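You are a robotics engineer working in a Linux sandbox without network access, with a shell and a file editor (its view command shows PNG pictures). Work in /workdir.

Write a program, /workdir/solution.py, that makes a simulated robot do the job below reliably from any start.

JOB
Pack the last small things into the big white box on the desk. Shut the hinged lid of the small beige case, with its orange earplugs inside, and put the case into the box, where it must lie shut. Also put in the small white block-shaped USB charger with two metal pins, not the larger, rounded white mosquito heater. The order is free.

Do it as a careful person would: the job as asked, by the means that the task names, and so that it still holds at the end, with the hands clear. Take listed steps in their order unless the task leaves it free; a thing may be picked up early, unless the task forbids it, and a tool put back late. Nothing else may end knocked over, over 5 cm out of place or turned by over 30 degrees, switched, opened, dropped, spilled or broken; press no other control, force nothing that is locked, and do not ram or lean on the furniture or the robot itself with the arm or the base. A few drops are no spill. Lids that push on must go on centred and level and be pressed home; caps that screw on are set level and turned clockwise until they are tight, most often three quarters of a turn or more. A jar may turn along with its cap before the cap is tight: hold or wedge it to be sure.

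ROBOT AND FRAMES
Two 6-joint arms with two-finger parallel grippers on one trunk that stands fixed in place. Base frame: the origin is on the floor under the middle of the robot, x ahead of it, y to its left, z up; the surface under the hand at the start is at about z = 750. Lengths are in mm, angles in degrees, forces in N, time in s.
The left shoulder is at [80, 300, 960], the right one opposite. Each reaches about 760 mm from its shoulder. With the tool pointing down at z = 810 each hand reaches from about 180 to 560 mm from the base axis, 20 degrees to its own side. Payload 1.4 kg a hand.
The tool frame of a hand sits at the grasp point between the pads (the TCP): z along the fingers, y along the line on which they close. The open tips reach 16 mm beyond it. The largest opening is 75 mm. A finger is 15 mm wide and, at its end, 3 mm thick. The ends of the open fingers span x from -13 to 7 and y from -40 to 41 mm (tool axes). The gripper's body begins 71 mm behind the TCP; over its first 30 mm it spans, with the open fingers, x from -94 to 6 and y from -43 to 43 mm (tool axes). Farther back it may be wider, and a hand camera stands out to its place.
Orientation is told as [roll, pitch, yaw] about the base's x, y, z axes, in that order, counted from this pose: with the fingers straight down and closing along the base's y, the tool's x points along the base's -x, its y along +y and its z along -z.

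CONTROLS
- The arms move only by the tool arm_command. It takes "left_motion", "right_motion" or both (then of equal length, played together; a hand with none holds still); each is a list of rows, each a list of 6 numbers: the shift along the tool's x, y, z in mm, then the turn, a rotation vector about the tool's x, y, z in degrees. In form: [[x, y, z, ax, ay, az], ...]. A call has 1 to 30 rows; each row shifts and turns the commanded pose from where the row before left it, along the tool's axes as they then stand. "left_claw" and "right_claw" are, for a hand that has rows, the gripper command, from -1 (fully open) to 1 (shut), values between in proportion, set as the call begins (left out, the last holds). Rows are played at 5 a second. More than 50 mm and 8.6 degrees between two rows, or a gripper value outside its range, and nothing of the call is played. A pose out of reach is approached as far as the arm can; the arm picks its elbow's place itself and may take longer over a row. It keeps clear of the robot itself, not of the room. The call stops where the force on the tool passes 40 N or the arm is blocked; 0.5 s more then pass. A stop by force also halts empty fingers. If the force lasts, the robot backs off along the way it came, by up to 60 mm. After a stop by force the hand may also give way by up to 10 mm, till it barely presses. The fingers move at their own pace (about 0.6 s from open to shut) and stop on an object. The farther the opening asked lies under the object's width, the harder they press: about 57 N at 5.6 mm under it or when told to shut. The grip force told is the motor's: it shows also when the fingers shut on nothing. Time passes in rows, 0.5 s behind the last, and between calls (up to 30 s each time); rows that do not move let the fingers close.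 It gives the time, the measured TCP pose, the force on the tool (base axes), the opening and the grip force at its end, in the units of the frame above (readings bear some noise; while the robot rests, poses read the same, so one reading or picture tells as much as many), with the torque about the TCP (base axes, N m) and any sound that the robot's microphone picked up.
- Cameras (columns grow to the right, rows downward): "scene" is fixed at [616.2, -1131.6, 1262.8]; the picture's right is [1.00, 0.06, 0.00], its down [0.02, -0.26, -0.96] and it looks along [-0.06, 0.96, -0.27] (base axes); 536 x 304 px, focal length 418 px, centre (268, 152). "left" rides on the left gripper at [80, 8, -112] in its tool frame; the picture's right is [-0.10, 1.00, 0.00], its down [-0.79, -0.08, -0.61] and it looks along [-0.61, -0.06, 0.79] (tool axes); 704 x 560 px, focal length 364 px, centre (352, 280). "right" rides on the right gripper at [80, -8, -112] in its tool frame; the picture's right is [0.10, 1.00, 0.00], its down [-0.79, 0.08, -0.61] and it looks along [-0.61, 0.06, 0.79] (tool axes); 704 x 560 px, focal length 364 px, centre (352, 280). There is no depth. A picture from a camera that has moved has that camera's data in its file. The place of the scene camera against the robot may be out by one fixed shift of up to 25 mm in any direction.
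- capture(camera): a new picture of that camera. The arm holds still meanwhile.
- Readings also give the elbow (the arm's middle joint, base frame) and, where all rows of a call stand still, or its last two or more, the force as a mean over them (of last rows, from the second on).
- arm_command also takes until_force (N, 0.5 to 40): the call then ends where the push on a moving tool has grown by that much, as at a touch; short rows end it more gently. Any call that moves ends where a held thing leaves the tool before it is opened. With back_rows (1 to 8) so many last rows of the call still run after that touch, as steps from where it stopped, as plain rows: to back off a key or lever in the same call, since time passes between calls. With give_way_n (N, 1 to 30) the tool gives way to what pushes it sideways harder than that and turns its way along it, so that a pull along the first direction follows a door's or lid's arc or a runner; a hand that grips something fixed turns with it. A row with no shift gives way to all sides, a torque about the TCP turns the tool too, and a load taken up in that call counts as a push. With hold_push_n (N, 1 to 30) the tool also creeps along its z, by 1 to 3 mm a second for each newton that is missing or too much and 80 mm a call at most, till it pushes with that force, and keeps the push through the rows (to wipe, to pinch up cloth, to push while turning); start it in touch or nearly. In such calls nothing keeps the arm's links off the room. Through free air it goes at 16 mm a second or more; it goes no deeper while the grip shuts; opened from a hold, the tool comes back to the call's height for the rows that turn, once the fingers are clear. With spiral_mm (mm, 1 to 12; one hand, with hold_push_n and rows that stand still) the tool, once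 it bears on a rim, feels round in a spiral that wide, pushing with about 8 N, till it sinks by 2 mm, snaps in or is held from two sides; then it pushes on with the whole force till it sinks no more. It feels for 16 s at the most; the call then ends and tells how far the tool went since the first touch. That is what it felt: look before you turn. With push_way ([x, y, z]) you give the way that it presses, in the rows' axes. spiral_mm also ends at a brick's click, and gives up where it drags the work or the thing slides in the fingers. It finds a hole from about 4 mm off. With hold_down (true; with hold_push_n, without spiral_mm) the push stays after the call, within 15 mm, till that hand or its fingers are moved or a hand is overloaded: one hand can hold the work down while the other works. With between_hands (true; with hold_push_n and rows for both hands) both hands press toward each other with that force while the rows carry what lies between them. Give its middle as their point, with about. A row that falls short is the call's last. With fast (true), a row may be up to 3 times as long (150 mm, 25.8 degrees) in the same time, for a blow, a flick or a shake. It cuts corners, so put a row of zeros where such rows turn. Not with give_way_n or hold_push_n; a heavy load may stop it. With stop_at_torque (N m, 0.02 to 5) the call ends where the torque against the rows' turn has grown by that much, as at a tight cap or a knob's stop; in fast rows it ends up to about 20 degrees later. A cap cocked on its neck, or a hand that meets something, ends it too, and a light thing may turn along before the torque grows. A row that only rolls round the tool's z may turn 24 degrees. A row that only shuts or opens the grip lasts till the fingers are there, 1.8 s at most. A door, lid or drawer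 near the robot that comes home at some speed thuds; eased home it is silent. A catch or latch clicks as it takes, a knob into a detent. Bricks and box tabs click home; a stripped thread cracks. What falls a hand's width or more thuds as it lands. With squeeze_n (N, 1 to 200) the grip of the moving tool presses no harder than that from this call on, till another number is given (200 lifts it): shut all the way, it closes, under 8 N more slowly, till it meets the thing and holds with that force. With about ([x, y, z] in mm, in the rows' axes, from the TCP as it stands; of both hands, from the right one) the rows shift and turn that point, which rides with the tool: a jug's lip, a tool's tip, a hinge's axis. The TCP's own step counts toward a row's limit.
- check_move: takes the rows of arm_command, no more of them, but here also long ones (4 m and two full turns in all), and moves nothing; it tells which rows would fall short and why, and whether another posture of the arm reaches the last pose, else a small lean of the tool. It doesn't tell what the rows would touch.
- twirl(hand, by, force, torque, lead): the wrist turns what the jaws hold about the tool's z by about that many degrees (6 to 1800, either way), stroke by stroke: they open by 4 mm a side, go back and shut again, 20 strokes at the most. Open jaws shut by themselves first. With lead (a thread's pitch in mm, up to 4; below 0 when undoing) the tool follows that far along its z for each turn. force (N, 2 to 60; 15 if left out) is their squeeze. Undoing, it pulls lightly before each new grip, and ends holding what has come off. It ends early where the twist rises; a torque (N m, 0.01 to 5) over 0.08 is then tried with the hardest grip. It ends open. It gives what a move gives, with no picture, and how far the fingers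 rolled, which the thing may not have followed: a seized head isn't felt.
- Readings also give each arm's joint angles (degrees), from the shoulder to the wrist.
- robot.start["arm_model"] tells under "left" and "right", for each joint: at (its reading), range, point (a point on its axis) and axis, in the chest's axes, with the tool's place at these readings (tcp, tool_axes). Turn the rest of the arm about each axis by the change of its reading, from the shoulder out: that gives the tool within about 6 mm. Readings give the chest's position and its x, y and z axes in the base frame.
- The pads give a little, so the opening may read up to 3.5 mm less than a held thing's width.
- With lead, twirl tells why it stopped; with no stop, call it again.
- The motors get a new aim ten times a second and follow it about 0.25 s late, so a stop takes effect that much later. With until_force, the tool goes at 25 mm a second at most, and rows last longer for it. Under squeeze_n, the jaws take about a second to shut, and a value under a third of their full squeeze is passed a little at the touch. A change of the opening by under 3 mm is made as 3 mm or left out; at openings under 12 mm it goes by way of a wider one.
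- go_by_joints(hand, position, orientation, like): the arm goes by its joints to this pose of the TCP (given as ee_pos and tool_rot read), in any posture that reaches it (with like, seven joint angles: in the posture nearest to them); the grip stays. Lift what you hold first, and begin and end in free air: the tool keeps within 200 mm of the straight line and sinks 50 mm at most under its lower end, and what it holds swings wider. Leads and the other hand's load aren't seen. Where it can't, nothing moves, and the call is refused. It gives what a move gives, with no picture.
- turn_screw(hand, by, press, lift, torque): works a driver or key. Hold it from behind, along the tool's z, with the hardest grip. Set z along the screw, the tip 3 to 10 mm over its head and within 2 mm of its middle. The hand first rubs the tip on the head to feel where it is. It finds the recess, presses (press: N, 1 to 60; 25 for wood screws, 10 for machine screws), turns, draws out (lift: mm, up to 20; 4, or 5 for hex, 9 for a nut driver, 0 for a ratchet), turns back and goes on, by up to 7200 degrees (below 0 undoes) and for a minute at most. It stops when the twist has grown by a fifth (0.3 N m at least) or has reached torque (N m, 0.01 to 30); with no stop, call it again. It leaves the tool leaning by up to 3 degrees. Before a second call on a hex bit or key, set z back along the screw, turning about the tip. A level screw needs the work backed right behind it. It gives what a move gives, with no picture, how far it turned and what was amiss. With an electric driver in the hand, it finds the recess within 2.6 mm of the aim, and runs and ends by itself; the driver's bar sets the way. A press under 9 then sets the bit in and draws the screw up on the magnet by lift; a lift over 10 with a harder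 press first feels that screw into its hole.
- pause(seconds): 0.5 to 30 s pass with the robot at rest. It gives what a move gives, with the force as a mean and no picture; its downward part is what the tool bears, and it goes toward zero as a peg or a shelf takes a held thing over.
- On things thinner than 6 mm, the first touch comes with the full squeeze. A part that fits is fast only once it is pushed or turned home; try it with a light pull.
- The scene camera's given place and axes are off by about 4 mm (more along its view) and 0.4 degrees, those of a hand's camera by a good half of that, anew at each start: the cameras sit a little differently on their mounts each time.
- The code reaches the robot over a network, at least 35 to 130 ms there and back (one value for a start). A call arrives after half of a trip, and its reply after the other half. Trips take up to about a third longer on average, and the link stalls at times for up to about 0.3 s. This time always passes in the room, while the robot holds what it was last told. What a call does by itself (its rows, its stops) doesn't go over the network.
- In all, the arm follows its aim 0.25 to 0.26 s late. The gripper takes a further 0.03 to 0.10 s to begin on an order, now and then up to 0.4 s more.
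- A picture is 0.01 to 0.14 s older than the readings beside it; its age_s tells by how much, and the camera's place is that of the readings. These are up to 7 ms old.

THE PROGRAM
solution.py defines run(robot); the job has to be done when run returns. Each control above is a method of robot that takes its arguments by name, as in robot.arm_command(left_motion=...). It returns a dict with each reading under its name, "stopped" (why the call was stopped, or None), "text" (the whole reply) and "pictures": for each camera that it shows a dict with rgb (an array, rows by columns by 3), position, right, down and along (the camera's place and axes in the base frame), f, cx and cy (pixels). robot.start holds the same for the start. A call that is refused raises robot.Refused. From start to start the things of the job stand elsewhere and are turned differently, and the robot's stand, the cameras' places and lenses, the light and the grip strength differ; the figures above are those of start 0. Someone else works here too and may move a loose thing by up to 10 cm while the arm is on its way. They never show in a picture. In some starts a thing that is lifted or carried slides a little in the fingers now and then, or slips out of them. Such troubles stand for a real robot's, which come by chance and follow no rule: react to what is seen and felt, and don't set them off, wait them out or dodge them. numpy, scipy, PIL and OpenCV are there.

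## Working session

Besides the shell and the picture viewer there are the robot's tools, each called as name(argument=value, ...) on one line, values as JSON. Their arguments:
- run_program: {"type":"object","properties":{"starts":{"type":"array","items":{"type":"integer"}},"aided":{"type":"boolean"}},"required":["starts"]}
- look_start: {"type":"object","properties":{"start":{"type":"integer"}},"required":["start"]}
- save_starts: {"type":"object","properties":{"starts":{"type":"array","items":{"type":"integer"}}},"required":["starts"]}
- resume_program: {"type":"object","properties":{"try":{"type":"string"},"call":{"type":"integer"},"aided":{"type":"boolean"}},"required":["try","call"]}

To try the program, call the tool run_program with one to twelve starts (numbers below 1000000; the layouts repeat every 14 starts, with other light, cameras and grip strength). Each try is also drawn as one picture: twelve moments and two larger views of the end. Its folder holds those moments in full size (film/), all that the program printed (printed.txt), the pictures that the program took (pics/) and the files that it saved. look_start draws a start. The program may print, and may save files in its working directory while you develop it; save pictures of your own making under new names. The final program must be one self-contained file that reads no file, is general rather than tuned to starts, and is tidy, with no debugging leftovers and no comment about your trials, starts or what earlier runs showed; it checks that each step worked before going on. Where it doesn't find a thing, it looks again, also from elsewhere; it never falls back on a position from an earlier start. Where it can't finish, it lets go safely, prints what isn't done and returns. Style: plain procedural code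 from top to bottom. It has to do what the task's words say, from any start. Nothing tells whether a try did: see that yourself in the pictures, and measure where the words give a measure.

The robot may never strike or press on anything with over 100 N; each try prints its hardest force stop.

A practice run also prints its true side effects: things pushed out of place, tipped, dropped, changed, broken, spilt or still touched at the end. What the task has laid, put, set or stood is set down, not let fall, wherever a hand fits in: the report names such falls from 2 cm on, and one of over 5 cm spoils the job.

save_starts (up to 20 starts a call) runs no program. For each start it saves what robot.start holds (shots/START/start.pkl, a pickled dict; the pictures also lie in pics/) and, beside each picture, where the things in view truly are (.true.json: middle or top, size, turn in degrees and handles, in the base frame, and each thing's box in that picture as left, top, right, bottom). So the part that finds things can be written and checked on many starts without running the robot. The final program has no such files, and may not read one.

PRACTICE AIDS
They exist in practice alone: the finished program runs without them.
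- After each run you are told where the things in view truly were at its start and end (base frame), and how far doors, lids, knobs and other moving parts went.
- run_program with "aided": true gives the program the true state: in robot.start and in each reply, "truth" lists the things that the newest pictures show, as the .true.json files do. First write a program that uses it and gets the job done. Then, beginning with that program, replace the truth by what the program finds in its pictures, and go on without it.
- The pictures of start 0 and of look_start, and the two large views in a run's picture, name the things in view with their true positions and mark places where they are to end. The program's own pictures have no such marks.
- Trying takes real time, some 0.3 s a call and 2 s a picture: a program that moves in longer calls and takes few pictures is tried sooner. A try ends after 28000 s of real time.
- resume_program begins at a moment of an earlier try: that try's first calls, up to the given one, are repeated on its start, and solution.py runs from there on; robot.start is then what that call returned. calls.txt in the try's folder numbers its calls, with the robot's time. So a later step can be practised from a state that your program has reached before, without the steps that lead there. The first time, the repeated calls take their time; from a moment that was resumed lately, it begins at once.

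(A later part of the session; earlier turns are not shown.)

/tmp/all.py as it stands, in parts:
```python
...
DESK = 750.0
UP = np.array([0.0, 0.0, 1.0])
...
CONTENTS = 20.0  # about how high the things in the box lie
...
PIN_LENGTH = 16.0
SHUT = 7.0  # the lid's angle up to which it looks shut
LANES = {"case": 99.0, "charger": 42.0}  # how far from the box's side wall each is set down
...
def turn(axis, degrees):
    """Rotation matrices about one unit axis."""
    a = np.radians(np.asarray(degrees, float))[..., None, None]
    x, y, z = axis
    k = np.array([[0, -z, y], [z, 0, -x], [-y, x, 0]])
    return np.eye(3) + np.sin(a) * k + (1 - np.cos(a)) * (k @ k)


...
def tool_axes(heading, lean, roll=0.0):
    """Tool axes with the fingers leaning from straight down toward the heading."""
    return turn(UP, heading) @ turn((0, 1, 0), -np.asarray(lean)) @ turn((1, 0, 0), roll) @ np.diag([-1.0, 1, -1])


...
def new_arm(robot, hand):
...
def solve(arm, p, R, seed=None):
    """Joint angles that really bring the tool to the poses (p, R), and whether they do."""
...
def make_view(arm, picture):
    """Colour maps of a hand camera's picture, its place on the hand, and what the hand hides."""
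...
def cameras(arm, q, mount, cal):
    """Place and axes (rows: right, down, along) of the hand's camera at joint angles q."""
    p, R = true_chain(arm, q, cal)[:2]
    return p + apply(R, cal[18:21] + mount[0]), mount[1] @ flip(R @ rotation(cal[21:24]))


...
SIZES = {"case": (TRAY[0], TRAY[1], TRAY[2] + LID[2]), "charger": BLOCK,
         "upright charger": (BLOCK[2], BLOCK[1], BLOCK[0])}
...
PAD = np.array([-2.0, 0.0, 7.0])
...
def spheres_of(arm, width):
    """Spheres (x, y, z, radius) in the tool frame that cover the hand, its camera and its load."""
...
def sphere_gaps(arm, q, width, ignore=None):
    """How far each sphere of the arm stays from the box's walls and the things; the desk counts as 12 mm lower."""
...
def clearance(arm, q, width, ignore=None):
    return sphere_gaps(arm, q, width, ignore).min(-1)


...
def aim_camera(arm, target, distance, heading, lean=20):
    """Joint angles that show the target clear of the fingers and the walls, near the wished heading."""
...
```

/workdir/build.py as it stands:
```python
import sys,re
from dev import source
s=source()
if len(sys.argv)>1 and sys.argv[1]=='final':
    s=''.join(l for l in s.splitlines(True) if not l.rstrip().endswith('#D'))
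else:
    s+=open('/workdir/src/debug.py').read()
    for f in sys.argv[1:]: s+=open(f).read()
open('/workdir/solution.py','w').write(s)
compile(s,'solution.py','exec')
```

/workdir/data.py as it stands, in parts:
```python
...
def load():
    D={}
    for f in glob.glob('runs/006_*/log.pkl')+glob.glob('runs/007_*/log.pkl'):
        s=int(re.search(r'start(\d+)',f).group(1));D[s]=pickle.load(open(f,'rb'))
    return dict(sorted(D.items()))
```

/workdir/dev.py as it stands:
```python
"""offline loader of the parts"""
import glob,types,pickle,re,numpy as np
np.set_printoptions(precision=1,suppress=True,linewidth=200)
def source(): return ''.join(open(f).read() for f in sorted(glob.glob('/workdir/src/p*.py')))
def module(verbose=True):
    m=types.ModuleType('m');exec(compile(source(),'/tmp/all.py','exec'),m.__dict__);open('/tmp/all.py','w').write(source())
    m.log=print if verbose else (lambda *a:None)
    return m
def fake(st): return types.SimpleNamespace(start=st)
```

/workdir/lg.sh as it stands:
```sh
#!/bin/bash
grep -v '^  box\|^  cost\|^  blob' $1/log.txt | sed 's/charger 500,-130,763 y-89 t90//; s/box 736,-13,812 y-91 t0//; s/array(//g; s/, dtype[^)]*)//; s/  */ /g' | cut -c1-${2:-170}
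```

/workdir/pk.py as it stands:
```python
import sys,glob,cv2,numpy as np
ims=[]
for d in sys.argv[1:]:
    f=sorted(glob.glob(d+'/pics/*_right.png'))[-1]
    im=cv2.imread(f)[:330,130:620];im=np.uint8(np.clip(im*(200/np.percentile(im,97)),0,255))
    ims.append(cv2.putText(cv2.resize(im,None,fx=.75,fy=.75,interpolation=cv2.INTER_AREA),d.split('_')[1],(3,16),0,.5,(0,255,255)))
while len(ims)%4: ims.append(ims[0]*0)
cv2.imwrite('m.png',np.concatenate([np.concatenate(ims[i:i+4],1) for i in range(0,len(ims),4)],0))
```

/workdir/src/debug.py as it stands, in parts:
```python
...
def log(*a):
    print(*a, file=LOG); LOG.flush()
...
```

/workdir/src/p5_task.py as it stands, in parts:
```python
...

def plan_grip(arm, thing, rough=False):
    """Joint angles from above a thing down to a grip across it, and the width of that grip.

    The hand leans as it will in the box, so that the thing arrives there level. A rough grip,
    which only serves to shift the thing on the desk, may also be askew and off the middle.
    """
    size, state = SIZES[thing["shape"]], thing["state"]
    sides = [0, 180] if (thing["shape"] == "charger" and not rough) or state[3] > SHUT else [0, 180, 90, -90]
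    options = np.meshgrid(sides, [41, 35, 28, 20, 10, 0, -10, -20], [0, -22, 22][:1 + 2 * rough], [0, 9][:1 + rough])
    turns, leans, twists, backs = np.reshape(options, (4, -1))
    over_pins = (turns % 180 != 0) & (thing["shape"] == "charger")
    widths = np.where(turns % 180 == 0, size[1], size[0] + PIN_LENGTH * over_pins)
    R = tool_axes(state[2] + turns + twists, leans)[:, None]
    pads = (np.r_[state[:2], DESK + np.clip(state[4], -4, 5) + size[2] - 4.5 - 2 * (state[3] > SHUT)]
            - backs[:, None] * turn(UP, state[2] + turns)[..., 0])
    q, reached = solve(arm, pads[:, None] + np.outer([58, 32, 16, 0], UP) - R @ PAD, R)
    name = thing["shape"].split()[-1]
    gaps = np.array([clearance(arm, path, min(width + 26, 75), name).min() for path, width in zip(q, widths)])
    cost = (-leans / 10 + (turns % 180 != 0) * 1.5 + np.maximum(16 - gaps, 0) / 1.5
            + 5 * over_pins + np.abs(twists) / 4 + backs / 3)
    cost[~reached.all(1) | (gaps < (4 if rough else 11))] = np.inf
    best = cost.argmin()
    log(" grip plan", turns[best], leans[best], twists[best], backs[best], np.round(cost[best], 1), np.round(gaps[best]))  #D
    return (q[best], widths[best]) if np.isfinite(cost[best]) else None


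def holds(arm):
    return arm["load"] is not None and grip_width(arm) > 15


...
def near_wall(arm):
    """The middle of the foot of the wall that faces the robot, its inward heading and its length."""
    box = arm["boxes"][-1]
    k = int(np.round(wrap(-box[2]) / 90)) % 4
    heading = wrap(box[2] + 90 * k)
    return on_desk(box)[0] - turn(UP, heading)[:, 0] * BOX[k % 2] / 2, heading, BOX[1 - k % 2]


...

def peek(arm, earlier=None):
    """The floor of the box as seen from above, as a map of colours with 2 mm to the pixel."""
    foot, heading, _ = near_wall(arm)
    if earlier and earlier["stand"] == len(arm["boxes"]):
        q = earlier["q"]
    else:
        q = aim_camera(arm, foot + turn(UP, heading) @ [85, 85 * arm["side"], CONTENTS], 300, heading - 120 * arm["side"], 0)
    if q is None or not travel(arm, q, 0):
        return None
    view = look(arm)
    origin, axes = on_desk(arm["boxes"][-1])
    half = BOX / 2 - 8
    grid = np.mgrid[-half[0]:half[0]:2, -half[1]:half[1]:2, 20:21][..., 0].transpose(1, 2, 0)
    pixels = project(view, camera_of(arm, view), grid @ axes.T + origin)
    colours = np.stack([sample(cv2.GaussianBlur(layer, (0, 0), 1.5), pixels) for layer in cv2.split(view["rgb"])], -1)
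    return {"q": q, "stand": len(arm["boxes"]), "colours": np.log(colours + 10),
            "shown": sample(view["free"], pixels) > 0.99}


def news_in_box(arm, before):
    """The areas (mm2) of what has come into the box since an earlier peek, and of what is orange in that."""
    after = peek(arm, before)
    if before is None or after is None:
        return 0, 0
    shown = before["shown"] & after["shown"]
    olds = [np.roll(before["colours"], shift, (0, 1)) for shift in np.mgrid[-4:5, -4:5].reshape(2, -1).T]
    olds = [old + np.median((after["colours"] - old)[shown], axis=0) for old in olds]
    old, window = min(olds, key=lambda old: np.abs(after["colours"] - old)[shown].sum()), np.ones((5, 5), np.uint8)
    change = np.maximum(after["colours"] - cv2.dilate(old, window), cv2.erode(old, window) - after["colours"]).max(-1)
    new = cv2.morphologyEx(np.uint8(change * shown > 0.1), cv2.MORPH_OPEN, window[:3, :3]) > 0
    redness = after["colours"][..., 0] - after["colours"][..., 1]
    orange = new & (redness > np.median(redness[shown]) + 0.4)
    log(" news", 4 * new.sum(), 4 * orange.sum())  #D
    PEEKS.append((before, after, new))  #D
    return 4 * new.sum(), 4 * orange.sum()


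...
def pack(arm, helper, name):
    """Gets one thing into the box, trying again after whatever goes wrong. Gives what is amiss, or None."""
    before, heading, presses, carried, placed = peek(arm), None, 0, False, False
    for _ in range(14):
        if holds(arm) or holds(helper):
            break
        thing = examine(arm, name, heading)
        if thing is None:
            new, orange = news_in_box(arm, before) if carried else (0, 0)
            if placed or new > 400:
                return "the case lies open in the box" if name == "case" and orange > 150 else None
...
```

run_program(starts=[1,4,6,8,9,10,11], aided=true)

```text
start 1: the program ran to its end; ended at 378 s after 220 calls; force stops 0; side effects: none; picture: runs/026_start1/film.png
truly, at the start (base frame, mm): earplug case lid middle [508.0, 50.0, 785.0], turned to 100.0 degrees (shut 0.0, open 115.0); beige earplug case middle [480.0, 50.0, 757.0], turned -90.0 degrees; big white box middle [736.0, -13.0, 812.0], turned -91.0 degrees; white usb charger middle [500.0, -130.0, 763.0], turned -89.0 degrees; orange earplug middle [474.0, 50.0, 759.0], turned 0.0 degrees; orange earplug middle [486.0, 50.0, 759.0], turned -179.0 degrees; white carton of cotton pads middle [668.0, 122.0, 762.0], turned -91.0 degrees; flat white carton of floss middle [733.0, 121.0, 758.0], turned -91.0 degrees; thick white supply flex middle [614.0, 612.0, 738.0]; slim white toothbrush carton middle [739.0, 53.0, 762.0], turned -91.0 degrees; cap of the shampoo tube middle [722.0, 21.0, 767.0], turned -92.0 degrees
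truly, at the end (base frame, mm): earplug case lid middle [736.0, -63.0, 778.0], turned to -0.0 degrees (shut 0.0, open 115.0); beige earplug case middle [732.0, -63.0, 768.0], turned -86.0 degrees; big white box middle [736.0, -13.0, 812.0], turned -91.0 degrees; white usb charger middle [720.0, -119.0, 785.0], turned 107.0 degrees; white carton of cotton pads middle [668.0, 122.0, 762.0], turned -91.0 degrees; flat white carton of floss middle [733.0, 121.0, 758.0], turned -91.0 degrees; thick white supply flex middle [614.0, 612.0, 738.0]; orange earplug middle [743.0, -71.0, 765.0], turned -176.0 degrees; orange earplug middle [738.0, -61.0, 767.0], turned 165.0 degrees; slim white toothbrush carton middle [739.0, 53.0, 762.0], turned -91.0 degrees; cap of the shampoo tube middle [722.0, 21.0, 767.0], turned -92.0 degrees
truly, parts that move: earplug case lid turns from 0 (shut) to 115 (open) degrees: 100 at the start, -0 to 114.1 on the way, -0 at the end
scenario ('left', ('case', 60, 80, 40))
The charger and the shut case are in the box.

start 4: the program ran to its end; ended at 301 s after 156 calls; force stops 0; side effects: none; picture: runs/026_start4/film.png
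truly, at the start (base frame, mm): earplug case lid middle [508.0, 50.0, 785.0], turned to 100.0 degrees (shut 0.0, open 115.0); beige earplug case middle [480.0, 50.0, 757.0], turned -90.0 degrees; big white box middle [736.0, -13.0, 812.0], turned -91.0 degrees; white usb charger middle [500.0, -130.0, 763.0], turned -89.0 degrees; orange earplug middle [474.0, 50.0, 759.0], turned 0.0 degrees; orange earplug middle [486.0, 50.0, 759.0], turned -179.0 degrees; white carton of cotton pads middle [668.0, 122.0, 762.0], turned -91.0 degrees; thick white supply flex middle [614.0, 612.0, 738.0]
truly, at the end (base frame, mm): earplug case lid middle [743.0, -58.0, 776.0], turned to -0.0 degrees (shut 0.0, open 115.0); beige earplug case middle [741.0, -58.0, 766.0], turned -96.0 degrees; big white box middle [738.0, -12.0, 812.0], turned -91.0 degrees; white carton of cotton pads middle [669.0, 123.0, 762.0], turned -91.0 degrees; thick white supply flex middle [614.0, 612.0, 738.0]; orange earplug middle [750.0, -68.0, 764.0], turned 163.0 degrees
truly, parts that move: earplug case lid turns from 0 (shut) to 115 (open) degrees: 100 at the start, -0 to 100 on the way, -0 at the end; red switch of the socket block turns from -12 (shut) to 12 (open) degrees: -12 at the start, -12 to -12 on the way, -12 at the end
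scenario ('right', ('charger', 85, 5, 40))
The charger and the shut case are in the box.

start 6: the program ran to its end; ended at 231 s after 121 calls; force stops 0; side effects: earplug case was dropped, not set down; usb charger was dropped, not set down; beige earplug case was let fall 12 cm into its place; white usb charger was let fall 12 cm into its place; picture: runs/026_start6/film.png
truly, at the start (base frame, mm): earplug case lid middle [508.0, 50.0, 785.0], turned to 100.0 degrees (shut 0.0, open 115.0); beige earplug case middle [480.0, 50.0, 757.0], turned -90.0 degrees; big white box middle [736.0, -13.0, 812.0], turned -91.0 degrees; white usb charger middle [500.0, -130.0, 763.0], turned -89.0 degrees; orange earplug middle [474.0, 50.0, 759.0], turned 0.0 degrees; orange earplug middle [486.0, 50.0, 759.0], turned -179.0 degrees; white carton of cotton pads middle [668.0, 122.0, 762.0], turned -91.0 degrees; flat white carton of floss middle [733.0, 121.0, 758.0], turned -91.0 degrees; thick white supply flex middle [614.0, 612.0, 738.0]; slim white toothbrush carton middle [739.0, 53.0, 762.0], turned -91.0 degrees; cap of the shampoo tube middle [722.0, 21.0, 767.0], turned -92.0 degrees
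truly, at the end (base frame, mm): earplug case lid middle [703.0, -56.0, 782.0], turned to -0.0 degrees (shut 0.0, open 115.0); beige earplug case middle [704.0, -56.0, 772.0], turned -69.0 degrees; big white box middle [736.0, -13.0, 812.0], turned -91.0 degrees; white carton of cotton pads middle [668.0, 122.0, 762.0], turned -91.0 degrees; flat white carton of floss middle [733.0, 121.0, 758.0], turned -91.0 degrees; orange earplug middle [707.0, -59.0, 774.0], turned 3.0 degrees; orange earplug middle [699.0, -48.0, 772.0], turned -15.0 degrees; thick white supply flex middle [614.0, 612.0, 738.0]; slim white toothbrush carton middle [739.0, 53.0, 762.0], turned -91.0 degrees; cap of the shampoo tube middle [722.0, 21.0, 767.0], turned -92.0 degrees
truly, parts that move: earplug case lid turns from 0 (shut) to 115 (open) degrees: 100 at the start, -0 to 100 on the way, -0 at the end; red switch of the socket block turns from -12 (shut) to 12 (open) degrees: -12 at the start, -12 to -12 on the way, -12 at the end
scenario ('drop', {'case': None, 'charger': None})
The charger and the shut case are in the box.

start 8: the program ran to its end; ended at 281 s after 152 calls; force stops 0; side effects: none; picture: runs/026_start8/film.png
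truly, at the start (base frame, mm): earplug case lid middle [508.0, 50.0, 785.0], turned to 100.0 degrees (shut 0.0, open 115.0); beige earplug case middle [480.0, 50.0, 757.0], turned -90.0 degrees; big white box middle [736.0, -13.0, 812.0], turned -91.0 degrees; white usb charger middle [500.0, -130.0, 763.0], turned -89.0 degrees; orange earplug middle [474.0, 50.0, 759.0], turned 0.0 degrees; orange earplug middle [486.0, 50.0, 759.0], turned -179.0 degrees; white carton of cotton pads middle [668.0, 122.0, 762.0], turned -91.0 degrees; flat white carton of floss middle [733.0, 121.0, 758.0], turned -91.0 degrees; thick white supply flex middle [614.0, 612.0, 738.0]; slim white toothbrush carton middle [739.0, 53.0, 762.0], turned -91.0 degrees; cap of the shampoo tube middle [722.0, 21.0, 767.0], turned -92.0 degrees
truly, at the end (base frame, mm): earplug case lid middle [744.0, -64.0, 775.0], turned to -0.0 degrees (shut 0.0, open 115.0); beige earplug case middle [742.0, -63.0, 765.0], turned -97.0 degrees; big white box middle [736.0, -13.0, 812.0], turned -91.0 degrees; white carton of cotton pads middle [668.0, 122.0, 762.0], turned -91.0 degrees; flat white carton of floss middle [733.0, 121.0, 758.0], turned -91.0 degrees; thick white supply flex middle [614.0, 612.0, 738.0]; orange earplug middle [752.0, -74.0, 764.0], turned 166.0 degrees; slim white toothbrush carton middle [739.0, 53.0, 762.0], turned -91.0 degrees; cap of the shampoo tube middle [722.0, 21.0, 767.0], turned -92.0 degrees; orange earplug middle [752.0, -56.0, 765.0], turned -7.0 degrees
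truly, parts that move: earplug case lid turns from 0 (shut) to 115 (open) degrees: 100 at the start, -0 to 100 on the way, -0 at the end; red switch of the socket block turns from -12 (shut) to 12 (open) degrees: -12 at the start, -12 to -12 on the way, -12 at the end
scenario ('drop', {'case': (-95, 0, 90), 'charger': (-85, -100, 80)})
The charger and the shut case are in the box.

start 9: the program ran to its end; ended at 258 s after 144 calls; force stops 0; side effects: none; picture: runs/026_start9/film.png
truly, at the start (base frame, mm): earplug case lid middle [508.0, 50.0, 785.0], turned to 100.0 degrees (shut 0.0, open 115.0); beige earplug case middle [480.0, 50.0, 757.0], turned -90.0 degrees; big white box middle [736.0, -13.0, 812.0], turned -91.0 degrees; white usb charger middle [500.0, -130.0, 763.0], turned -89.0 degrees; orange earplug middle [474.0, 50.0, 759.0], turned 0.0 degrees; orange earplug middle [486.0, 50.0, 759.0], turned -179.0 degrees; white carton of cotton pads middle [668.0, 122.0, 762.0], turned -91.0 degrees; flat white carton of floss middle [733.0, 121.0, 758.0], turned -91.0 degrees; thick white supply flex middle [614.0, 612.0, 738.0]; slim white toothbrush carton middle [739.0, 53.0, 762.0], turned -91.0 degrees
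truly, at the end (base frame, mm): earplug case lid middle [716.0, -68.0, 779.0], turned to -0.0 degrees (shut 0.0, open 115.0); beige earplug case middle [716.0, -65.0, 769.0], turned 180.0 degrees; big white box middle [736.0, -13.0, 812.0], turned -91.0 degrees; white usb charger middle [719.0, -121.0, 785.0], turned 111.0 degrees; white carton of cotton pads middle [668.0, 122.0, 762.0], turned -91.0 degrees; orange earplug middle [707.0, -75.0, 767.0], turned 76.0 degrees; flat white carton of floss middle [733.0, 121.0, 758.0], turned -91.0 degrees; thick white supply flex middle [614.0, 612.0, 738.0]; orange earplug middle [724.0, -74.0, 767.0], turned -52.0 degrees; slim white toothbrush carton middle [739.0, 53.0, 762.0], turned -91.0 degrees
truly, parts that move: earplug case lid turns from 0 (shut) to 115 (open) degrees: 100 at the start, -0 to 100.2 on the way, -0 at the end
scenario ('left', ('case', 10, 98, -40))
The charger and the shut case are in the box.

start 10: the program ran to its end; ended at 357 s after 199 calls; force stops 0; side effects: none; picture: runs/026_start10/film.png
truly, at the start (base frame, mm): earplug case lid middle [508.0, 50.0, 785.0], turned to 100.0 degrees (shut 0.0, open 115.0); beige earplug case middle [480.0, 50.0, 757.0], turned -90.0 degrees; big white box middle [736.0, -13.0, 812.0], turned -91.0 degrees; white usb charger middle [500.0, -130.0, 763.0], turned -89.0 degrees; orange earplug middle [474.0, 50.0, 759.0], turned 0.0 degrees; orange earplug middle [486.0, 50.0, 759.0], turned -179.0 degrees; white carton of cotton pads middle [668.0, 122.0, 762.0], turned -91.0 degrees; flat white carton of floss middle [733.0, 121.0, 758.0], turned -91.0 degrees; thick white supply flex middle [614.0, 612.0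, 738.0]; slim white toothbrush carton middle [739.0, 53.0, 762.0], turned -91.0 degrees; cap of the shampoo tube middle [722.0, 21.0, 767.0], turned -92.0 degrees
truly, at the end (base frame, mm): earplug case lid middle [749.0, -62.0, 776.0], turned to -0.0 degrees (shut 0.0, open 115.0); beige earplug case middle [746.0, -62.0, 766.0], turned -81.0 degrees; big white box middle [748.0, -10.0, 812.0], turned -89.0 degrees; white carton of cotton pads middle [674.0, 122.0, 762.0], turned -89.0 degrees; flat white carton of floss middle [739.0, 123.0, 758.0], turned -89.0 degrees; thick white supply flex middle [614.0, 612.0, 738.0]; orange earplug middle [752.0, -78.0, 767.0], turned -65.0 degrees; slim white toothbrush carton middle [748.0, 55.0, 762.0], turned -89.0 degrees; orange earplug middle [757.0, -61.0, 765.0], turned 9.0 degrees; cap of the shampoo tube middle [731.0, 23.0, 767.0], turned -90.0 degrees
truly, parts that move: earplug case lid turns from 0 (shut) to 115 (open) degrees: 100 at the start, -0 to 109.2 on the way, -0 at the end; red switch of the socket block turns from -12 (shut) to 12 (open) degrees: -12 at the start, -12 to -12 on the way, -12 at the end
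scenario ('right', ('case', 70, -20, -40), ('charger', 80, 0, -40))
t45 stopped in row 8 (right hand): the held thing left the tool; the commanded pose is now the measured one
The charger and the shut case are in the box.

start 11: the program ran to its end; ended at 338 s after 181 calls; force stops 0; side effects: beige earplug case was let fall 3 cm into its place; picture: runs/026_start11/film.png
truly, at the start (base frame, mm): earplug case lid middle [508.0, 50.0, 785.0], turned to 100.0 degrees (shut 0.0, open 115.0); beige earplug case middle [480.0, 50.0, 757.0], turned -90.0 degrees; big white box middle [736.0, -13.0, 812.0], turned -91.0 degrees; white usb charger middle [500.0, -130.0, 763.0], turned -89.0 degrees; orange earplug middle [474.0, 50.0, 759.0], turned 0.0 degrees; orange earplug middle [486.0, 50.0, 759.0], turned -179.0 degrees; white carton of cotton pads middle [668.0, 122.0, 762.0], turned -91.0 degrees; flat white carton of floss middle [733.0, 121.0, 758.0], turned -91.0 degrees; thick white supply flex middle [614.0, 612.0, 738.0]; slim white toothbrush carton middle [739.0, 53.0, 762.0], turned -91.0 degrees; cap of the shampoo tube middle [722.0, 21.0, 767.0], turned -92.0 degrees
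truly, at the end (base frame, mm): earplug case lid middle [758.0, -54.0, 775.0], turned to 0.0 degrees (shut 0.0, open 115.0); beige earplug case middle [748.0, -55.0, 773.0], turned -85.0 degrees; big white box middle [736.0, -13.0, 812.0], turned -91.0 degrees; white carton of cotton pads middle [668.0, 122.0, 762.0], turned -91.0 degrees; pale pouch with a shower cap middle [682.0, -48.0, 759.0]; flat white carton of floss middle [733.0, 121.0, 758.0], turned -91.0 degrees; thick white supply flex middle [614.0, 612.0, 738.0]; slim white toothbrush carton middle [739.0, 53.0, 762.0], turned -91.0 degrees; orange earplug middle [751.0, -64.0, 763.0], turned -69.0 degrees; cap of the shampoo tube middle [722.0, 21.0, 767.0], turned -92.0 degrees
truly, parts that move: earplug case lid turns from 0 (shut) to 115 (open) degrees: 100 at the start, -0 to 100.3 on the way, 0 at the end; red switch of the socket block turns from -12 (shut) to 12 (open) degrees: -12 at the start, -12 to -12 on the way, -12 at the end
scenario ('right', ('case', 0, -100, 90), ('charger', -50, -80, 90))
The charger and the shut case are in the box.
```

```bash
cd /workdir && python3 sm.py 026; ./lg.sh runs/026_start10 190 | grep -v "settle\|follow" | sed 's/ charger 500,-130,763 y-89 t90//' | awk '/grip plan/{on=1} /JOB/{on=0} on' | grep -v "travel hop . 0. -*0.. [0-9][0-9]" | head -60
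```

```text
start1 t377 lid6 grip6 entry2 case 732,-63,768 t24 chg 720,-119,785 t90 | case rel 711,-66,786 chg rel 719,-118,790 | news ['2568 0', '1636 0']
start4 t300 lid2 grip3 entry2 box 738,-12,812 t0 case 741,-58,766 t17 chg 715,-121,798 t180 | case rel 713,-69,794 chg rel 724,-119,807 | news ['2300 0', '1356 0']
start6 t230 lid2 grip3 entry0 case 704,-56,772 t5 chg 699,-129,785 t90 | case rel 685,-70,903 chg rel 696,-125,910 | news ['3004 0', '1380 0']
start8 t280 lid2 grip6 entry2 case 742,-63,765 t14 chg 721,-120,785 t90 | case rel 713,-68,787 chg rel 722,-120,790 | news ['2292 0', '1480 0']
start9 t258 lid2 grip3 entry2 case 716,-65,769 t24 chg 719,-121,785 t90 | case rel 708,-70,786 chg rel 718,-120,793 | news ['2440 0', '1556 0']
start10 t356 lid3 grip6 entry2 box 748,-10,812 t0 case 746,-62,766 t17 chg 741,-120,785 t90 | 23:the held thing left the tool case rel 719,-67,781 chg rel 740,-120,792 | news ['1592 0', '12000 0']
start11 t337 lid2 grip4 entry2 case 748,-55,773 t86 chg 731,-122,785 t90 | case rel 721,-69,809 chg rel 726,-121,809 | news ['3292 0', '0 0', '0 0']
 grip plan 0 41 22 0 1.4 21.0
 travel hop [0. 0.] 3.0 9.0 [463. 54. 829.]
 >17 t34 [462.8 51.7 826.7] F [ 7. 6. -2.] w 74.8 0.1 lid 100 case 480,50,757 y-90 t0 
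 @18 LOOK True {'case': ('case', [466.8, 55. , 0.2, 100.4, 2.8]), 0.9)}
 still there [-1.5 -1.5 -0.4 1.2 -0.3] 0.9
 travel hop [0. 0.] 21.0 51.0 [463. 54. 802.]
 >19 t36 [463.3 52.8 800.2] F [ 0. -1. 2.] w 74.8 0.0 lid 100 case 480,50,757 y-90 t0 
 >20 t38 [462.9 53.4 768.7] F [ 1. -1. 2.] w 74.8 0.0 lid 100 case 480,50,757 y-90 t0 
 >21 t40 [461.7 52.3 766.6] F [-1. -1. 2.] w 51.8 30.5 lid 100 case 494,55,757 y-63 t0 
 >22 t41 [461.7 52.3 766.6] F [-1. -1. 2.] w 51.8 30.5 lid 100 case 494,55,757 y-63 t0 
 >23 t45 [464.8 53. 827.8] F [ 1. 0. -1.] w 0.0 10.2 lid 104 case 479,60,757 y-76 t0 stopped in row 8 (right hand): the held thing left the tool; the commanded pose is now the measured one
STAGED case True False
 travel hop [0. 0.] 34.0 64.0 [ 489. -130. 866.]
 >24 t47 [ 487.2 -127.8 863.2] F [ 2. 2. -2.] w 0.0 9.7 lid 104 case 479,60,757 y-76 t0 
 @25 LOOK True {'case': ('case', [471.6, 63.1, 14.5, 103.7, 0.7]), 0.91), 'charger': ('char', [ 493.8, -133.3, 91.7, 0. , 0.4]), 0.9)}
 grip plan 0 41 -22 9 5.5 14.0
 travel hop [0. 0.] 15.0 45.0 [ 492. -148. 834.]
 >26 t51 [ 491.4 -147.1 831.8] F [ 4. 2. -1.] w 54.0 0.0 lid 104 case 479,60,757 y-76 t0 
 @27 LOOK True {'charger': ('char', [ 492.9, -132.1, 92. , 0. , 0.4]), 1.0)}
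 still there [-0.9 1.2 0.3 0. -0.1] 1.0
 travel hop [0. 0.] 29.0 59.0 [ 493. -148. 809.]
 >28 t53 [ 491. -147.2 807.5] F [-1. -0. 3.] w 54.0 0.0 lid 104 case 479,60,757 y-76 t0 
 >29 t55 [ 491.1 -148. 776.2] F [0. 1. 2.] w 54.0 0.1 lid 104 case 479,60,757 y-76 t0 
 >30 t57 [ 490.9 -147.9 775.2] F [-2. -1. 2.] w 27.6 33.6 lid 104 case 479,60,757 y-76 t0 charger 510,-125,763 y-67 t90 
 >31 t58 [ 490.9 -147.9 775.2] F [-2. 1. 2.] w 27.6 33.1 lid 104 case 479,60,757 y-76 t0 charger 510,-125,763 y-68 t90 
 >32 t60 [ 489. -146.6 833.5] F [ 0. -0. -2.] w 27.6 33.5 lid 104 case 479,60,757 y-76 t0 charger 509,-126,821 y-32 t90 
 travel hop [0. 0.] 3.0 1.0 [ 564. -143. 835.]
 >33 t63 [ 559. -143. 830.3] F [-5. -2. 1.] w 27.3 32.6 lid 104 case 479,60,757 y-76 t0 charger 595,-138,816 y25 t85 
 >34 t64 [ 559.5 -143.1 831.6] F [ 1. 0. -0.] w 27.3 32.1 lid 104 case 479,60,757 y-76 t0 charger 595,-137,816 y25 t85 
 >35 t65 [ 559.4 -143.7 830.7] F [-5. -1. -1.] w 27.3 32.2 lid 104 case 479,60,757 y-76 t0 charger 595,-137,816 y26 t85 
 >36 t66 [ 561.7 -142.8 833.9] F [ 0. -0. -2.] w 27.3 31.9 lid 104 case 479,60,757 y-76 t0 box 737,-13,812 y-91 t0 charger 597,-137,818 y26 t86 
 >37 t69 [ 565.6 -141.6 776.4] F [-1. 0. 2.] w 27.3 32.4 lid 104 case 479,60,757 y-76 t0 box 741,-13,812 y-90 t0 charger 602,-135,763 y33 t87 
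 >38 t70 [ 569.9 -140.7 778.2] F [-0. 1. 2.] w 47.2 0.1 lid 104 case 479,60,757 y-76 t0 box 741,-13,812 y-90 t0 charger 602,-135,763 y-152 t90 
 >39 t72 [ 580.1 -138.8 843. ] F [-0. 0. -2.] w 47.2 0.0 lid 104 case 479,60,757 y-76 t0 box 741,-13,812 y-90 t0 charger 602,-135,763 y-152 t90 
STAGED charger True True
 travel hop [0. 0.] 3.0 9.0 [ 390. -293. 881.]
 >40 t75 [ 387.4 -291.5 881. ] F [ 4. 0. -1.] w 75.0 0.1 lid 104 case 479,60,757 y-76 t0 box 741,-13,812 y-90 t0 charger 602,-135,763 y-152 t90 
 grip plan 0 41 0 0 -4.1 20.0
 grip plan 0 41 0 0 -4.1 20.0
 travel hop [0. 0.] 10.0 40.0 [427. 66. 828.]
 >94 t165 [426.2 65.3 827.7] F [ 4. 4. -1.] w 75.0 0.0 lid -0 case 443,61,757 y-91 t0 box 741,-13,812 y-90 t0 charger 602,-135,763 y-152 t90 
 @95 LOOK False {}
 still there [-2.1 2.2 -0.1 -1.7 2.3] 0.89
 grip plan 0 41 0 0 -4.1 23.0
 travel hop [0. 0.] 25.0 55.0 [425. 68. 805.]
 >96 t168 [424.5 66.8 804.8] F [ 0. -0. 2.] w 75.0 0.0 lid -0 case 443,61,757 y-91 t0 box 741,-13,812 y-90 t0 charger 602,-135,763 y-152 t90 
 >97 t169 [423.7 66.8 772.5] F [-1. -0. 1.] w 75.0 0.0 lid -0 case 443,61,757 y-91 t0 box 741,-13,812 y-90 t0 charger 602,-135,763 y-152 t90 
 >98 t171 [423.9 66.3 771.8] F [-2. -3. 2.] w 53.2 32.1 lid -0 case 443,60,757 y-91 t0 box 741,-13,812 y-90 t0 charger 602,-135,763 y-152 t90 
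 >99 t172 [423.9 66.3 771.8] F [-1. -2. 2.] w 53.2 32.1 lid -0 case 443,60,757 y-91 t0 box 741,-13,812 y-90 t0 charger 602,-135,763 y-152 t90 
 >100 t175 [424. 66.3 827.9] F [-1. -0. -2.] w 52.9 30.5 lid 0 case 443,61,805 y-90 t7 box 741,-13,812 y-90 t0 charger 602,-135,763 y-152 t90 
 spot [711. -56. 782.] [ 21. 79. 29. 21. 101. 17. 0.] -0.0
 travel hop [0. 0.] 20.0 50.0 [579. -71. 969.]
 >101 t179 [578. -72.2 961.9] F [ 0. -0. -2.] w 52.9 30.0 lid 0 case 596,-72,941 y-87 t9 box 741,-13,812 y-90 t0 charger 602,-135,763 y-152 t90 
 >102 t180 [578. -72.2 961.9] F [ 0. 1. -3.] w 52.9 30.3 lid 0 case 596,-73,941 y-87 t9 box 741,-13,812 y-90 t0 charger 602,-135,763 y-152 t90 
 @103 LOOK True {}
 travel hop [0. 0.] 20.0 50.0 [671. -72. 941.]
 >104 t186 [669.4 -71.2 936.8] F [-7. -2. -2.] w 52.9 29.7 lid 0 case 692,-73,916 y-86 t9 box 741,-13,812 y-90 t0 charger 602,-135,763 y-152 t90 
 >105 t188 [669.8 -72.3 936.8] F [-8. -3. -2.] w 52.9 29.6 lid 0 case 692,-73,916 y-86 t9 box 741,-13,812 y-90 t0 charger 602,-135,763 y-152 t90 
 @106 LOOK True {}
 spot [708. -59. 781.] [ 21. 78. 30. 21. 101. 17. 0.] -0.0
```

```bash
cd /workdir && python3 - <<'E'
import pickle,glob
seen={}
for f in glob.glob('runs/026_*/dump.pkl'):
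    if 'start10' in f or 'start4' in f: continue
    st,D=pickle.load(open(f,'rb'))
    for x in D:
        if x[0]=='move':
            for t in x[3].get('truth',[]):
                if 'centre' in t and 620<t['centre'][0]<860 and abs(t['centre'][1])<170: seen.setdefault(t['name'],t)
for n,t in seen.items(): print(n,t['centre'],t.get('size'),t.get('yaw'))
E
./lg.sh runs/026_start11 200 | grep -v "settle\|follow" | sed 's/ charger 4[0-9]*,-2[0-9]*,763 y[-0-9]* t90//' | awk '/ entry/{c++} c==1' | head -22;  ./lg.sh runs/026_start11 200 | grep -n "news" -B6 | grep -v "settle\|follow" | sed -n 8,30p | cut -c1-150; python3 pk.py runs/026_start{1,8,9,11}
```

```text
big white box [736.0, -13.0, 812.0] [303.0, 228.0, 125.0] -91.0
white carton of cotton pads [668.0, 122.0, 762.0] [26.0, 75.0, 19.0] -91.0
flat white carton of floss [733.0, 121.0, 758.0] [26.0, 53.0, 10.0] -91.0
slim white toothbrush carton [739.0, 53.0, 762.0] [30.0, 216.0, 19.0] -91.0
white carton of thread [806.0, 119.0, 762.0] [26.0, 86.0, 19.0] -91.0
white carton of cotton buds [813.0, 85.0, 765.0] [28.0, 66.0, 25.0] -91.0
broad white shoe cloth carton [735.0, -136.0, 762.0] [48.0, 216.0, 19.0] -91.0
brown bottle of toner [801.0, -96.0, 765.0] [24.0, 24.0, 66.0] 89.0
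brown bottle of hair oil [808.0, -61.0, 765.0] [24.0, 24.0, 66.0] -92.0
small yellow pack of plasters [834.0, -18.0, 759.0] [34.0, 22.0, 12.0] -93.0
cap of the toner bottle [833.0, -96.0, 765.0] [20.0, 20.0, 18.0] 89.0
black comb [726.0, -2.0, 755.0] [24.0, 188.0, 4.0] -95.0
white tube of shampoo [779.0, 19.0, 760.0] [32.0, 22.0, 113.0] -92.0
cap of the hair oil bottle [776.0, -60.0, 765.0] [20.0, 20.0, 18.0] -92.0
white tube of body lotion [690.0, -95.0, 760.0] [32.0, 22.0, 105.0] -91.0
pale pouch with a shower cap [686.0, -49.0, 759.0] None None
cap of the shampoo tube [722.0, 21.0, 767.0] [23.0, 23.0, 17.0] -92.0
cap of the body lotion tube [637.0, -95.0, 767.0] [23.0, 23.0, 17.0] -91.0
earplug case lid [685.0, -75.0, 936.0] None None
beige earplug case [686.0, -74.0, 926.0] [52.0, 40.0, 15.0] -179.0
orange earplug [677.0, -85.0, 925.0] [8.0, 8.0, 24.0] 82.0
white usb charger [690.0, -129.0, 926.0] [26.0, 28.0, 52.0] 132.0
 entry [[710.0, -62.0, 933.0], [724.0, -57.0, 855.0], [727.0, -57.0, 811.0]] [65. 55. 44. 34. 22. 13. 8. 8. 7.] [21. 81. 28. 16. 99. 10.]
 >93 t178 [714.6 -61. 912.2] F [-4. -1. 0.] w 53.2 32.8 lid 0 case 709,-72,906 y-83 t19 
 >94 t180 [719. -60.5 891.3] F [-2. -1. 1.] w 53.2 32.7 lid 0 case 713,-71,886 y-83 t19 
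 >95 t181 [722.2 -58.5 870.3] F [-9. -4. 0.] w 53.2 32.1 lid 0 case 717,-70,866 y-83 t19 
 >96 t183 [723.8 -57.9 857.2] F [-1. 0. 1.] w 53.2 32.9 lid 0 case 719,-70,852 y-83 t19 
 >97 t184 [724.9 -57.7 840.4] F [-2. -1. 1.] w 53.2 33.1 lid 0 case 719,-69,835 y-83 t19 
 >98 t186 [726.5 -57.3 830.2] F [-1. -1. 1.] w 53.2 33.0 lid 0 case 720,-69,826 y-83 t19 
 >99 t187 [727.1 -57.1 820.9] F [-2. -0. 1.] w 53.2 32.4 lid 0 case 720,-69,816 y-83 t19 
 >100 t188 [727.7 -57. 814.8] F [-7. -3. 2.] w 53.2 32.9 lid 0 case 721,-69,809 y-83 t19 
 >101 t190 [727.4 -57.1 813.6] F [-7. -4. 1.] w 53.2 33.0 lid 0 case 721,-69,809 y-83 t19 
 down True [727.4 -57.1 813.6] 8.1
 >102 t192 [729. -56.5 813. ] F [3. 2. 2.] w 62.4 0.1 lid 0 case 748,-55,773 y-85 t86 
 >103 t193 [725.4 -56.6 814.2] F [-4. -2. -3.] w 62.4 0.1 lid 0 case 748,-55,773 y-85 t86 
 >104 t194 [730.6 -55.7 843.7] F [10. 4. -2.] w 62.4 0.1 lid 0 case 748,-55,773 y-85 t86 
 >105 t196 [725.7 -56.2 851.9] F [-8. -4. 1.] w 62.4 0.1 lid 0 case 748,-55,773 y-85 t86 
 >106 t197 [723.6 -57. 851.4] F [-1. -0. -1.] w 62.4 0.1 lid 0 case 748,-55,773 y-85 t86 
 >107 t198 [721.6 -58.9 863.1] F [ 4. 2. -2.] w 62.4 0.0 lid 0 case 748,-55,773 y-85 t86 
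 >108 t200 [719.7 -59.4 888.9] F [ 3. -0. -2.] w 62.4 0.0 lid 0 case 748,-55,773 y-85 t86 
 >109 t201 [713.8 -61.5 908.1] F [11. 4. -1.] w 62.4 0.1 lid 0 case 748,-55,773 y-85 t86 
 >110 t203 [709.9 -62.7 937. ] F [-6. -3. -2.] w 62.4 0.1 lid 0 case 748,-55,773 y-85 t86 
 travel hop [-3. 0.] 19.0 49.0 [ 560. -149. 916.]
 >111 t209 [ 572.7 -146.3 942.4] F [3. 0. 0.] w 0.8 0.2 lid 0 case 748,-55,773 y-85 t86 
274- >150 t279 [ 707.1 -111.6 935.3] F [-2. -0. -2.] w 36.4 0.0 lid 0 case 748,-55,773 y-85 t86 charger 731,-122,785 y118 t90 
276- travel hop [-3. 0.] 25.0 55.0 [ 561. -148. 918.]
277- >151 t286 [ 573.5 -148.1 947. ] F [11. 4. 1.] w 0.0 0.9 lid 0 case 748,-55,773 y-85 t86 charger 731,-122,785 y118 t90 
278- >152 t288 [ 559.7 -148.1 919.8] F [-1. 0. 2.] w 0.0 1.1 lid 0 case 748,-55,773 y-85 t86 charger 731,-122,785 y118 t90 
279- @153 LOOK True {}
280: news 0 0
--
314- travel hop [0. 0.] 170.0 200.0 [ 400. -220. 1000.]
315- >176 t327 [ 398.4 -221. 1001.7] F [ 2. -0. -0.] w 0.0 1.1 lid 0 case 748,-55,773 y-85 t86 charger 731,-122,785 y118 t90 
316- @177 LOOK True {}
317- travel hop [0. 0.] 45.0 75.0 [ 558. -149. 919.]
318- >178 t331 [ 557.5 -150.6 918.8] F [-5. -2. 0.] w 0.0 1.4 lid 0 case 748,-55,773 y-85 t86 charger 731,-122,785 y118 t90 
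319- @179 LOOK True {}
320: news 0 0
```

View /workdir/m.png

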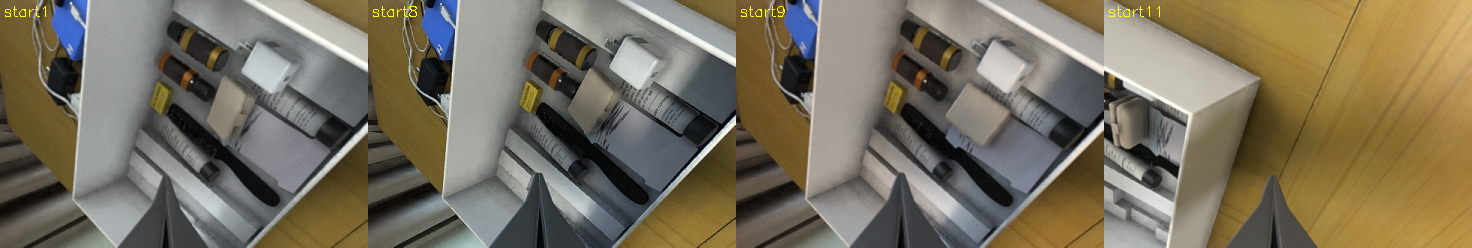

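```bash
cd /workdir && for d in runs/01[89]_* runs/02[0-6]_*; do [ -f $d/log.txt ] && echo "$(basename $d | cut -d_ -f2) $(grep ' entry' $d/log.txt | head -2 | sed -E 's/.*\[([0-9.]+), (-[0-9.]+), ([0-9.]+)\]\].*/\3/' | tr '\n' ' ')"; done | sort -V | awk '{a[$1]=a[$1]" "$2"/"$3} END{for(k in a)print k,a[k]}' | sort -V | sed 's/\.0//g' | tr '\n' ';'; echo; cat > t32.py <<'E'
from dev import *
m=module(True)
st,D=pickle.load(open('runs/026_start11/dump.pkl','rb'))
L=[d for d in D if d[0]=='look'][7]
arm=m.new_arm(fake(st),'right');arm['cal'],arm['boxes']=L[2],L[3]
print(arm['range'].tolist())
for xy,yaw in (((480,50),0),((500,-138),0)):
  for lean in (41,46,50,54):
    R=m.tool_axes(yaw,lean);q,ok=m.solve(arm,np.array([*xy,766.])-R@m.PAD,R)
    g=m.sphere_gaps(arm,q,75);n=len(m.spheres_of(arm,75))
    print(xy,lean,ok,q.round(),g.min().round(),g[n-1].round())
E
python3 t32.py
```

```text
start1  795/797 795/797 796/797;start2  / / 790/794 792/793 796/793;start3  799/813 803/804;start4  / 799/802 800/802;start5  801/804;start6  / / 795/;start7  /;start8  797/797 797/800;start9  796/798 796/798;start10  798/796 798/805;start11  807/812 809/810 811/809 811/813;start13  805/816;start20  793/815;start22  794/812;start23  796/795;start24  794/795;start25  810/806;start26  803/800;start27  811/809;start28  797/790;start30  793/793;start31  803/803 803/803;start32  801/801;start33  800/800;start34  797/797;start35  798/797;start36  797/797 800/796;
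[[-146.0, 171.0], [-86.0, 116.0], [28.0, 173.0], [-86.0, 86.0], [4.0, 176.0], [-116.0, 116.0]]
(480, 50) 41 True [ 46.  54.  80.  18. 120.  35.] 20.0 49.0
(480, 50) 46 True [ 47.  52.  86.  10. 123.  34.] 20.0 36.0
(480, 50) 50 True [ 48.  52.  90.   3. 126.  32.] 20.0 25.0
(480, 50) 54 True [ 49.  51.  93.  -3. 129.  31.] 14.0 14.0
(500, -138) 41 True [ 24.  38. 114.  -6. 107.  15.] 20.0 49.0
(500, -138) 46 True [ 25.  37. 119. -16. 110.  15.] 20.0 36.0
(500, -138) 50 True [ 26.  37. 122. -24. 111.  14.] 20.0 25.0
(500, -138) 54 True [ 26.  38. 126. -32. 113.  13.] 14.0 14.0
```

```bash
cd /workdir && python3 - <<'E'
def sub(f,a,b):
    s=open(f).read(); assert s.count(a)==1,(f,a,s.count(a)); open(f,'w').write(s.replace(a,b))
f='src/p5_task.py'
s=open(f).read()
a=s.index('def plan_grip('); b=s.index('def holds(arm)')
s=s[:a]+'''def plan_grip(arm, thing, rough=False):
    """Joint angles from above a thing down to a grip across it, and the width of that grip.

    The hand leans as it will in the box, so that the thing arrives there level, and takes the
    case ahead of its middle, so that it comes to lie nearer the robot than the fingers do.
    A rough grip, which only serves to shift the thing on the desk, may also be askew.
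    """
    size, state, name = SIZES[thing["shape"]], thing["state"], thing["shape"].split()[-1]
    sides = [0, 180] if (thing["shape"] == "charger" and not rough) or state[3] > SHUT else [0, 180, 90, -90]
    twists, aheads = ([0, -22, 22], [0, -9]) if rough else ([0], [7 * (name == "case")])
    options = np.meshgrid(sides, [50, 41, 35, 28, 20, 10, 0, -10, -20], twists, aheads)
    turns, leans, twists, aheads = np.reshape(options, (4, -1))
    over_pins = (turns % 180 != 0) & (thing["shape"] == "charger")
    widths = np.where(turns % 180 == 0, size[1], size[0] + PIN_LENGTH * over_pins)
    R = tool_axes(state[2] + turns + twists, leans)[:, None]
    pads = (np.r_[state[:2], DESK + np.clip(state[4], -4, 5) + size[2] - 4.5 - 2 * (state[3] > SHUT)]
            + aheads[:, None] * turn(UP, state[2] + turns)[..., 0])
    q, reached = solve(arm, pads[:, None] + np.outer([58, 32, 16, 0], UP) - R @ PAD, R)
    gaps = np.array([clearance(arm, path, min(width + 26, 75), name).min() for path, width in zip(q, widths)])
    cost = (np.abs(leans - (25 if rough else 50)) / 10 + (turns % 180 != 0) * 1.5 + np.maximum(16 - gaps, 0) / 1.5
            + 5 * over_pins + np.abs(twists) / 4 + np.abs(aheads) / 3)
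    cost[~reached.all(1) | (gaps < (4 if rough else 11))] = np.inf
    best = cost.argmin()
    log(" grip plan", turns[best], leans[best], twists[best], aheads[best], np.round(cost[best], 1), np.round(gaps[best]))  #D
    return (q[best], widths[best]) if np.isfinite(cost[best]) else None


'''+s[b:]
open(f,'w').write(s)
sub(f,'''def peek(arm, earlier=None):
    """The floor of the box as seen from above, as a map of colours with 2 mm to the pixel."""
    foot, heading, _ = near_wall(arm)
    if earlier and earlier["stand"] == len(arm["boxes"]):
        q = earlier["q"]
    else:
        q = aim_camera(arm, foot + turn(UP, heading) @ [85, 85 * arm["side"], CONTENTS], 300, heading - 120 * arm["side"], 0)
''','''def peek(arm, lane, earlier=None):
    """The floor of the box as seen from above a lane, as a map of colours with 2 mm to the pixel."""
    foot, heading, length = near_wall(arm)
    if earlier and earlier["stand"] == len(arm["boxes"]):
        q = earlier["q"]
    else:
        target = foot + turn(UP, heading) @ [85, arm["side"] * (length / 2 - min(lane, 66)), CONTENTS]
        q = aim_camera(arm, target, 300, heading - 120 * arm["side"], 0)
''')
sub(f,'def news_in_box(arm, before):','def news_in_box(arm, lane, before):')
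sub(f,'after = peek(arm, before)','after = peek(arm, lane, before)')
sub(f,'= peek(arm), None','= peek(arm, LANES[name]), None')
s=open(f).read().replace('news_in_box(arm, before)','news_in_box(arm, LANES[name], before)');open(f,'w').write(s)
E
cat > t33.py <<'E'
from dev import *
m=module(False)
import glob
for d in sorted(glob.glob('runs/02[1256]_*')):
    st,D=pickle.load(open(d+'/dump.pkl','rb'))
    L=[x for x in D if x[0]=='look' and x[1]=='right'][7]
    arm=m.new_arm(fake(st),'right');arm['cal'],arm['boxes']=L[2],L[3]
    import json
    j=json.load(open('start0/pics/000_right.json'))
    s0=pickle.load(open('shots/0/start.pkl','rb'));a0=m.new_arm(fake(s0),'right')
    arm['mount']=m.make_view(a0,s0['pictures']['right'])['mount']
    foot,h,l=m.near_wall(arm);o=[]
    for lane in (66,42):
        q=m.aim_camera(arm,foot+m.turn(m.UP,h)@[85,-(l/2-lane),20],300,h+120,0)
        o.append(None if q is None else m.cameras(arm,q,arm['mount'],arm['cal'])[0].round())
    print(d[5:],*o)
E
python3 t33.py
```

```text
021_start11 [ 658. -187. 1047.] [ 607.  -37. 1038.]
021_start2 [ 573. -162. 1047.] [ 562.  -56. 1038.]
021_start23 [ 621. -184. 1047.] [ 593.  -56. 1038.]
021_start24 [ 613. -167. 1047.] [ 586.  -40. 1038.]
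021_start25 [ 654. -182. 1047.] [ 604.  -35. 1038.]
021_start26 [ 625. -182. 1045.] [ 599.  -52. 1039.]
021_start27 [ 656. -190. 1046.] [ 607.  -47. 1038.]
021_start28 [ 616. -227. 1047.] [ 611.  -64. 1038.]
022_start2 [ 577. -161. 1046.] [ 602.   14. 1021.]
022_start30 [ 596. -185. 1047.] [ 566.  -53. 1037.]
022_start31 [ 651. -179. 1047.] [ 624.   -6. 1038.]
022_start32 [ 647. -188. 1047.] [ 596.  -38. 1038.]
022_start33 [ 623. -177. 1048.] [ 594.  -42. 1038.]
022_start34 [ 615. -182. 1047.] [ 585.  -50. 1037.]
022_start35 [ 621. -183. 1046.] [ 593.  -49. 1038.]
022_start36 [ 612. -169. 1045.] [ 610.  -12. 1039.]
025_start1 [ 613. -183. 1046.] [ 608.  -24. 1038.]
025_start10 [ 614. -171. 1048.] [ 583.  -37. 1037.]
025_start11 [ 655. -187. 1047.] [ 602.  -36. 1038.]
025_start4 [ 620. -173. 1046.] [ 594.  -42. 1038.]
025_start6 [ 614. -181. 1046.] [ 587.  -45. 1039.]
025_start8 [ 616. -171. 1048.] [ 610.  -13. 1037.]
025_start9 [ 622. -185. 1046.] [ 596.  -53. 1039.]
026_start1 [ 615. -183. 1047.] [ 588.  -48. 1039.]
026_start10 [ 614. -172. 1048.] [ 582.  -38. 1037.]
026_start11 [ 655. -188. 1047.] [ 603.  -37. 1038.]
026_start4 [ 621. -172. 1046.] [ 594.  -42. 1038.]
026_start6 [ 614. -180. 1046.] [ 587.  -45. 1039.]
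026_start8 [ 617. -171. 1048.] [ 588.  -37. 1038.]
026_start9 [ 621. -186. 1046.] [ 595.  -53. 1039.]
```

```bash
cd /workdir && sed -i 's/(length \/ 2 - min(lane, 66))/(length \/ 2 - lane)/' src/p5_task.py && sed -i 's/for lane in (66,42)/for lane in (99,)/; s/02\[1256\]/02[12]/' t33.py && python3 t33.py | tr '\n' ';'; python3 build.py
```

```text
021_start11 [ 590. -210.  992.];021_start2 [ 615. -173. 1047.];021_start23 [ 645. -171. 1047.];021_start24 [ 636. -153. 1047.];021_start25 [ 681. -162. 1047.];021_start26 [ 649. -169. 1045.];021_start27 [ 683. -171. 1046.];021_start28 [ 641. -213. 1047.];022_start2 [ 619. -172. 1046.];022_start30 [ 621. -171. 1047.];022_start31 [ 651. -146. 1047.];022_start32 [ 646. -155. 1047.];022_start33 [ 647. -163. 1048.];022_start34 [ 639. -168. 1047.];022_start35 [ 646. -170. 1046.];022_start36 [ 636. -156. 1045.];
```

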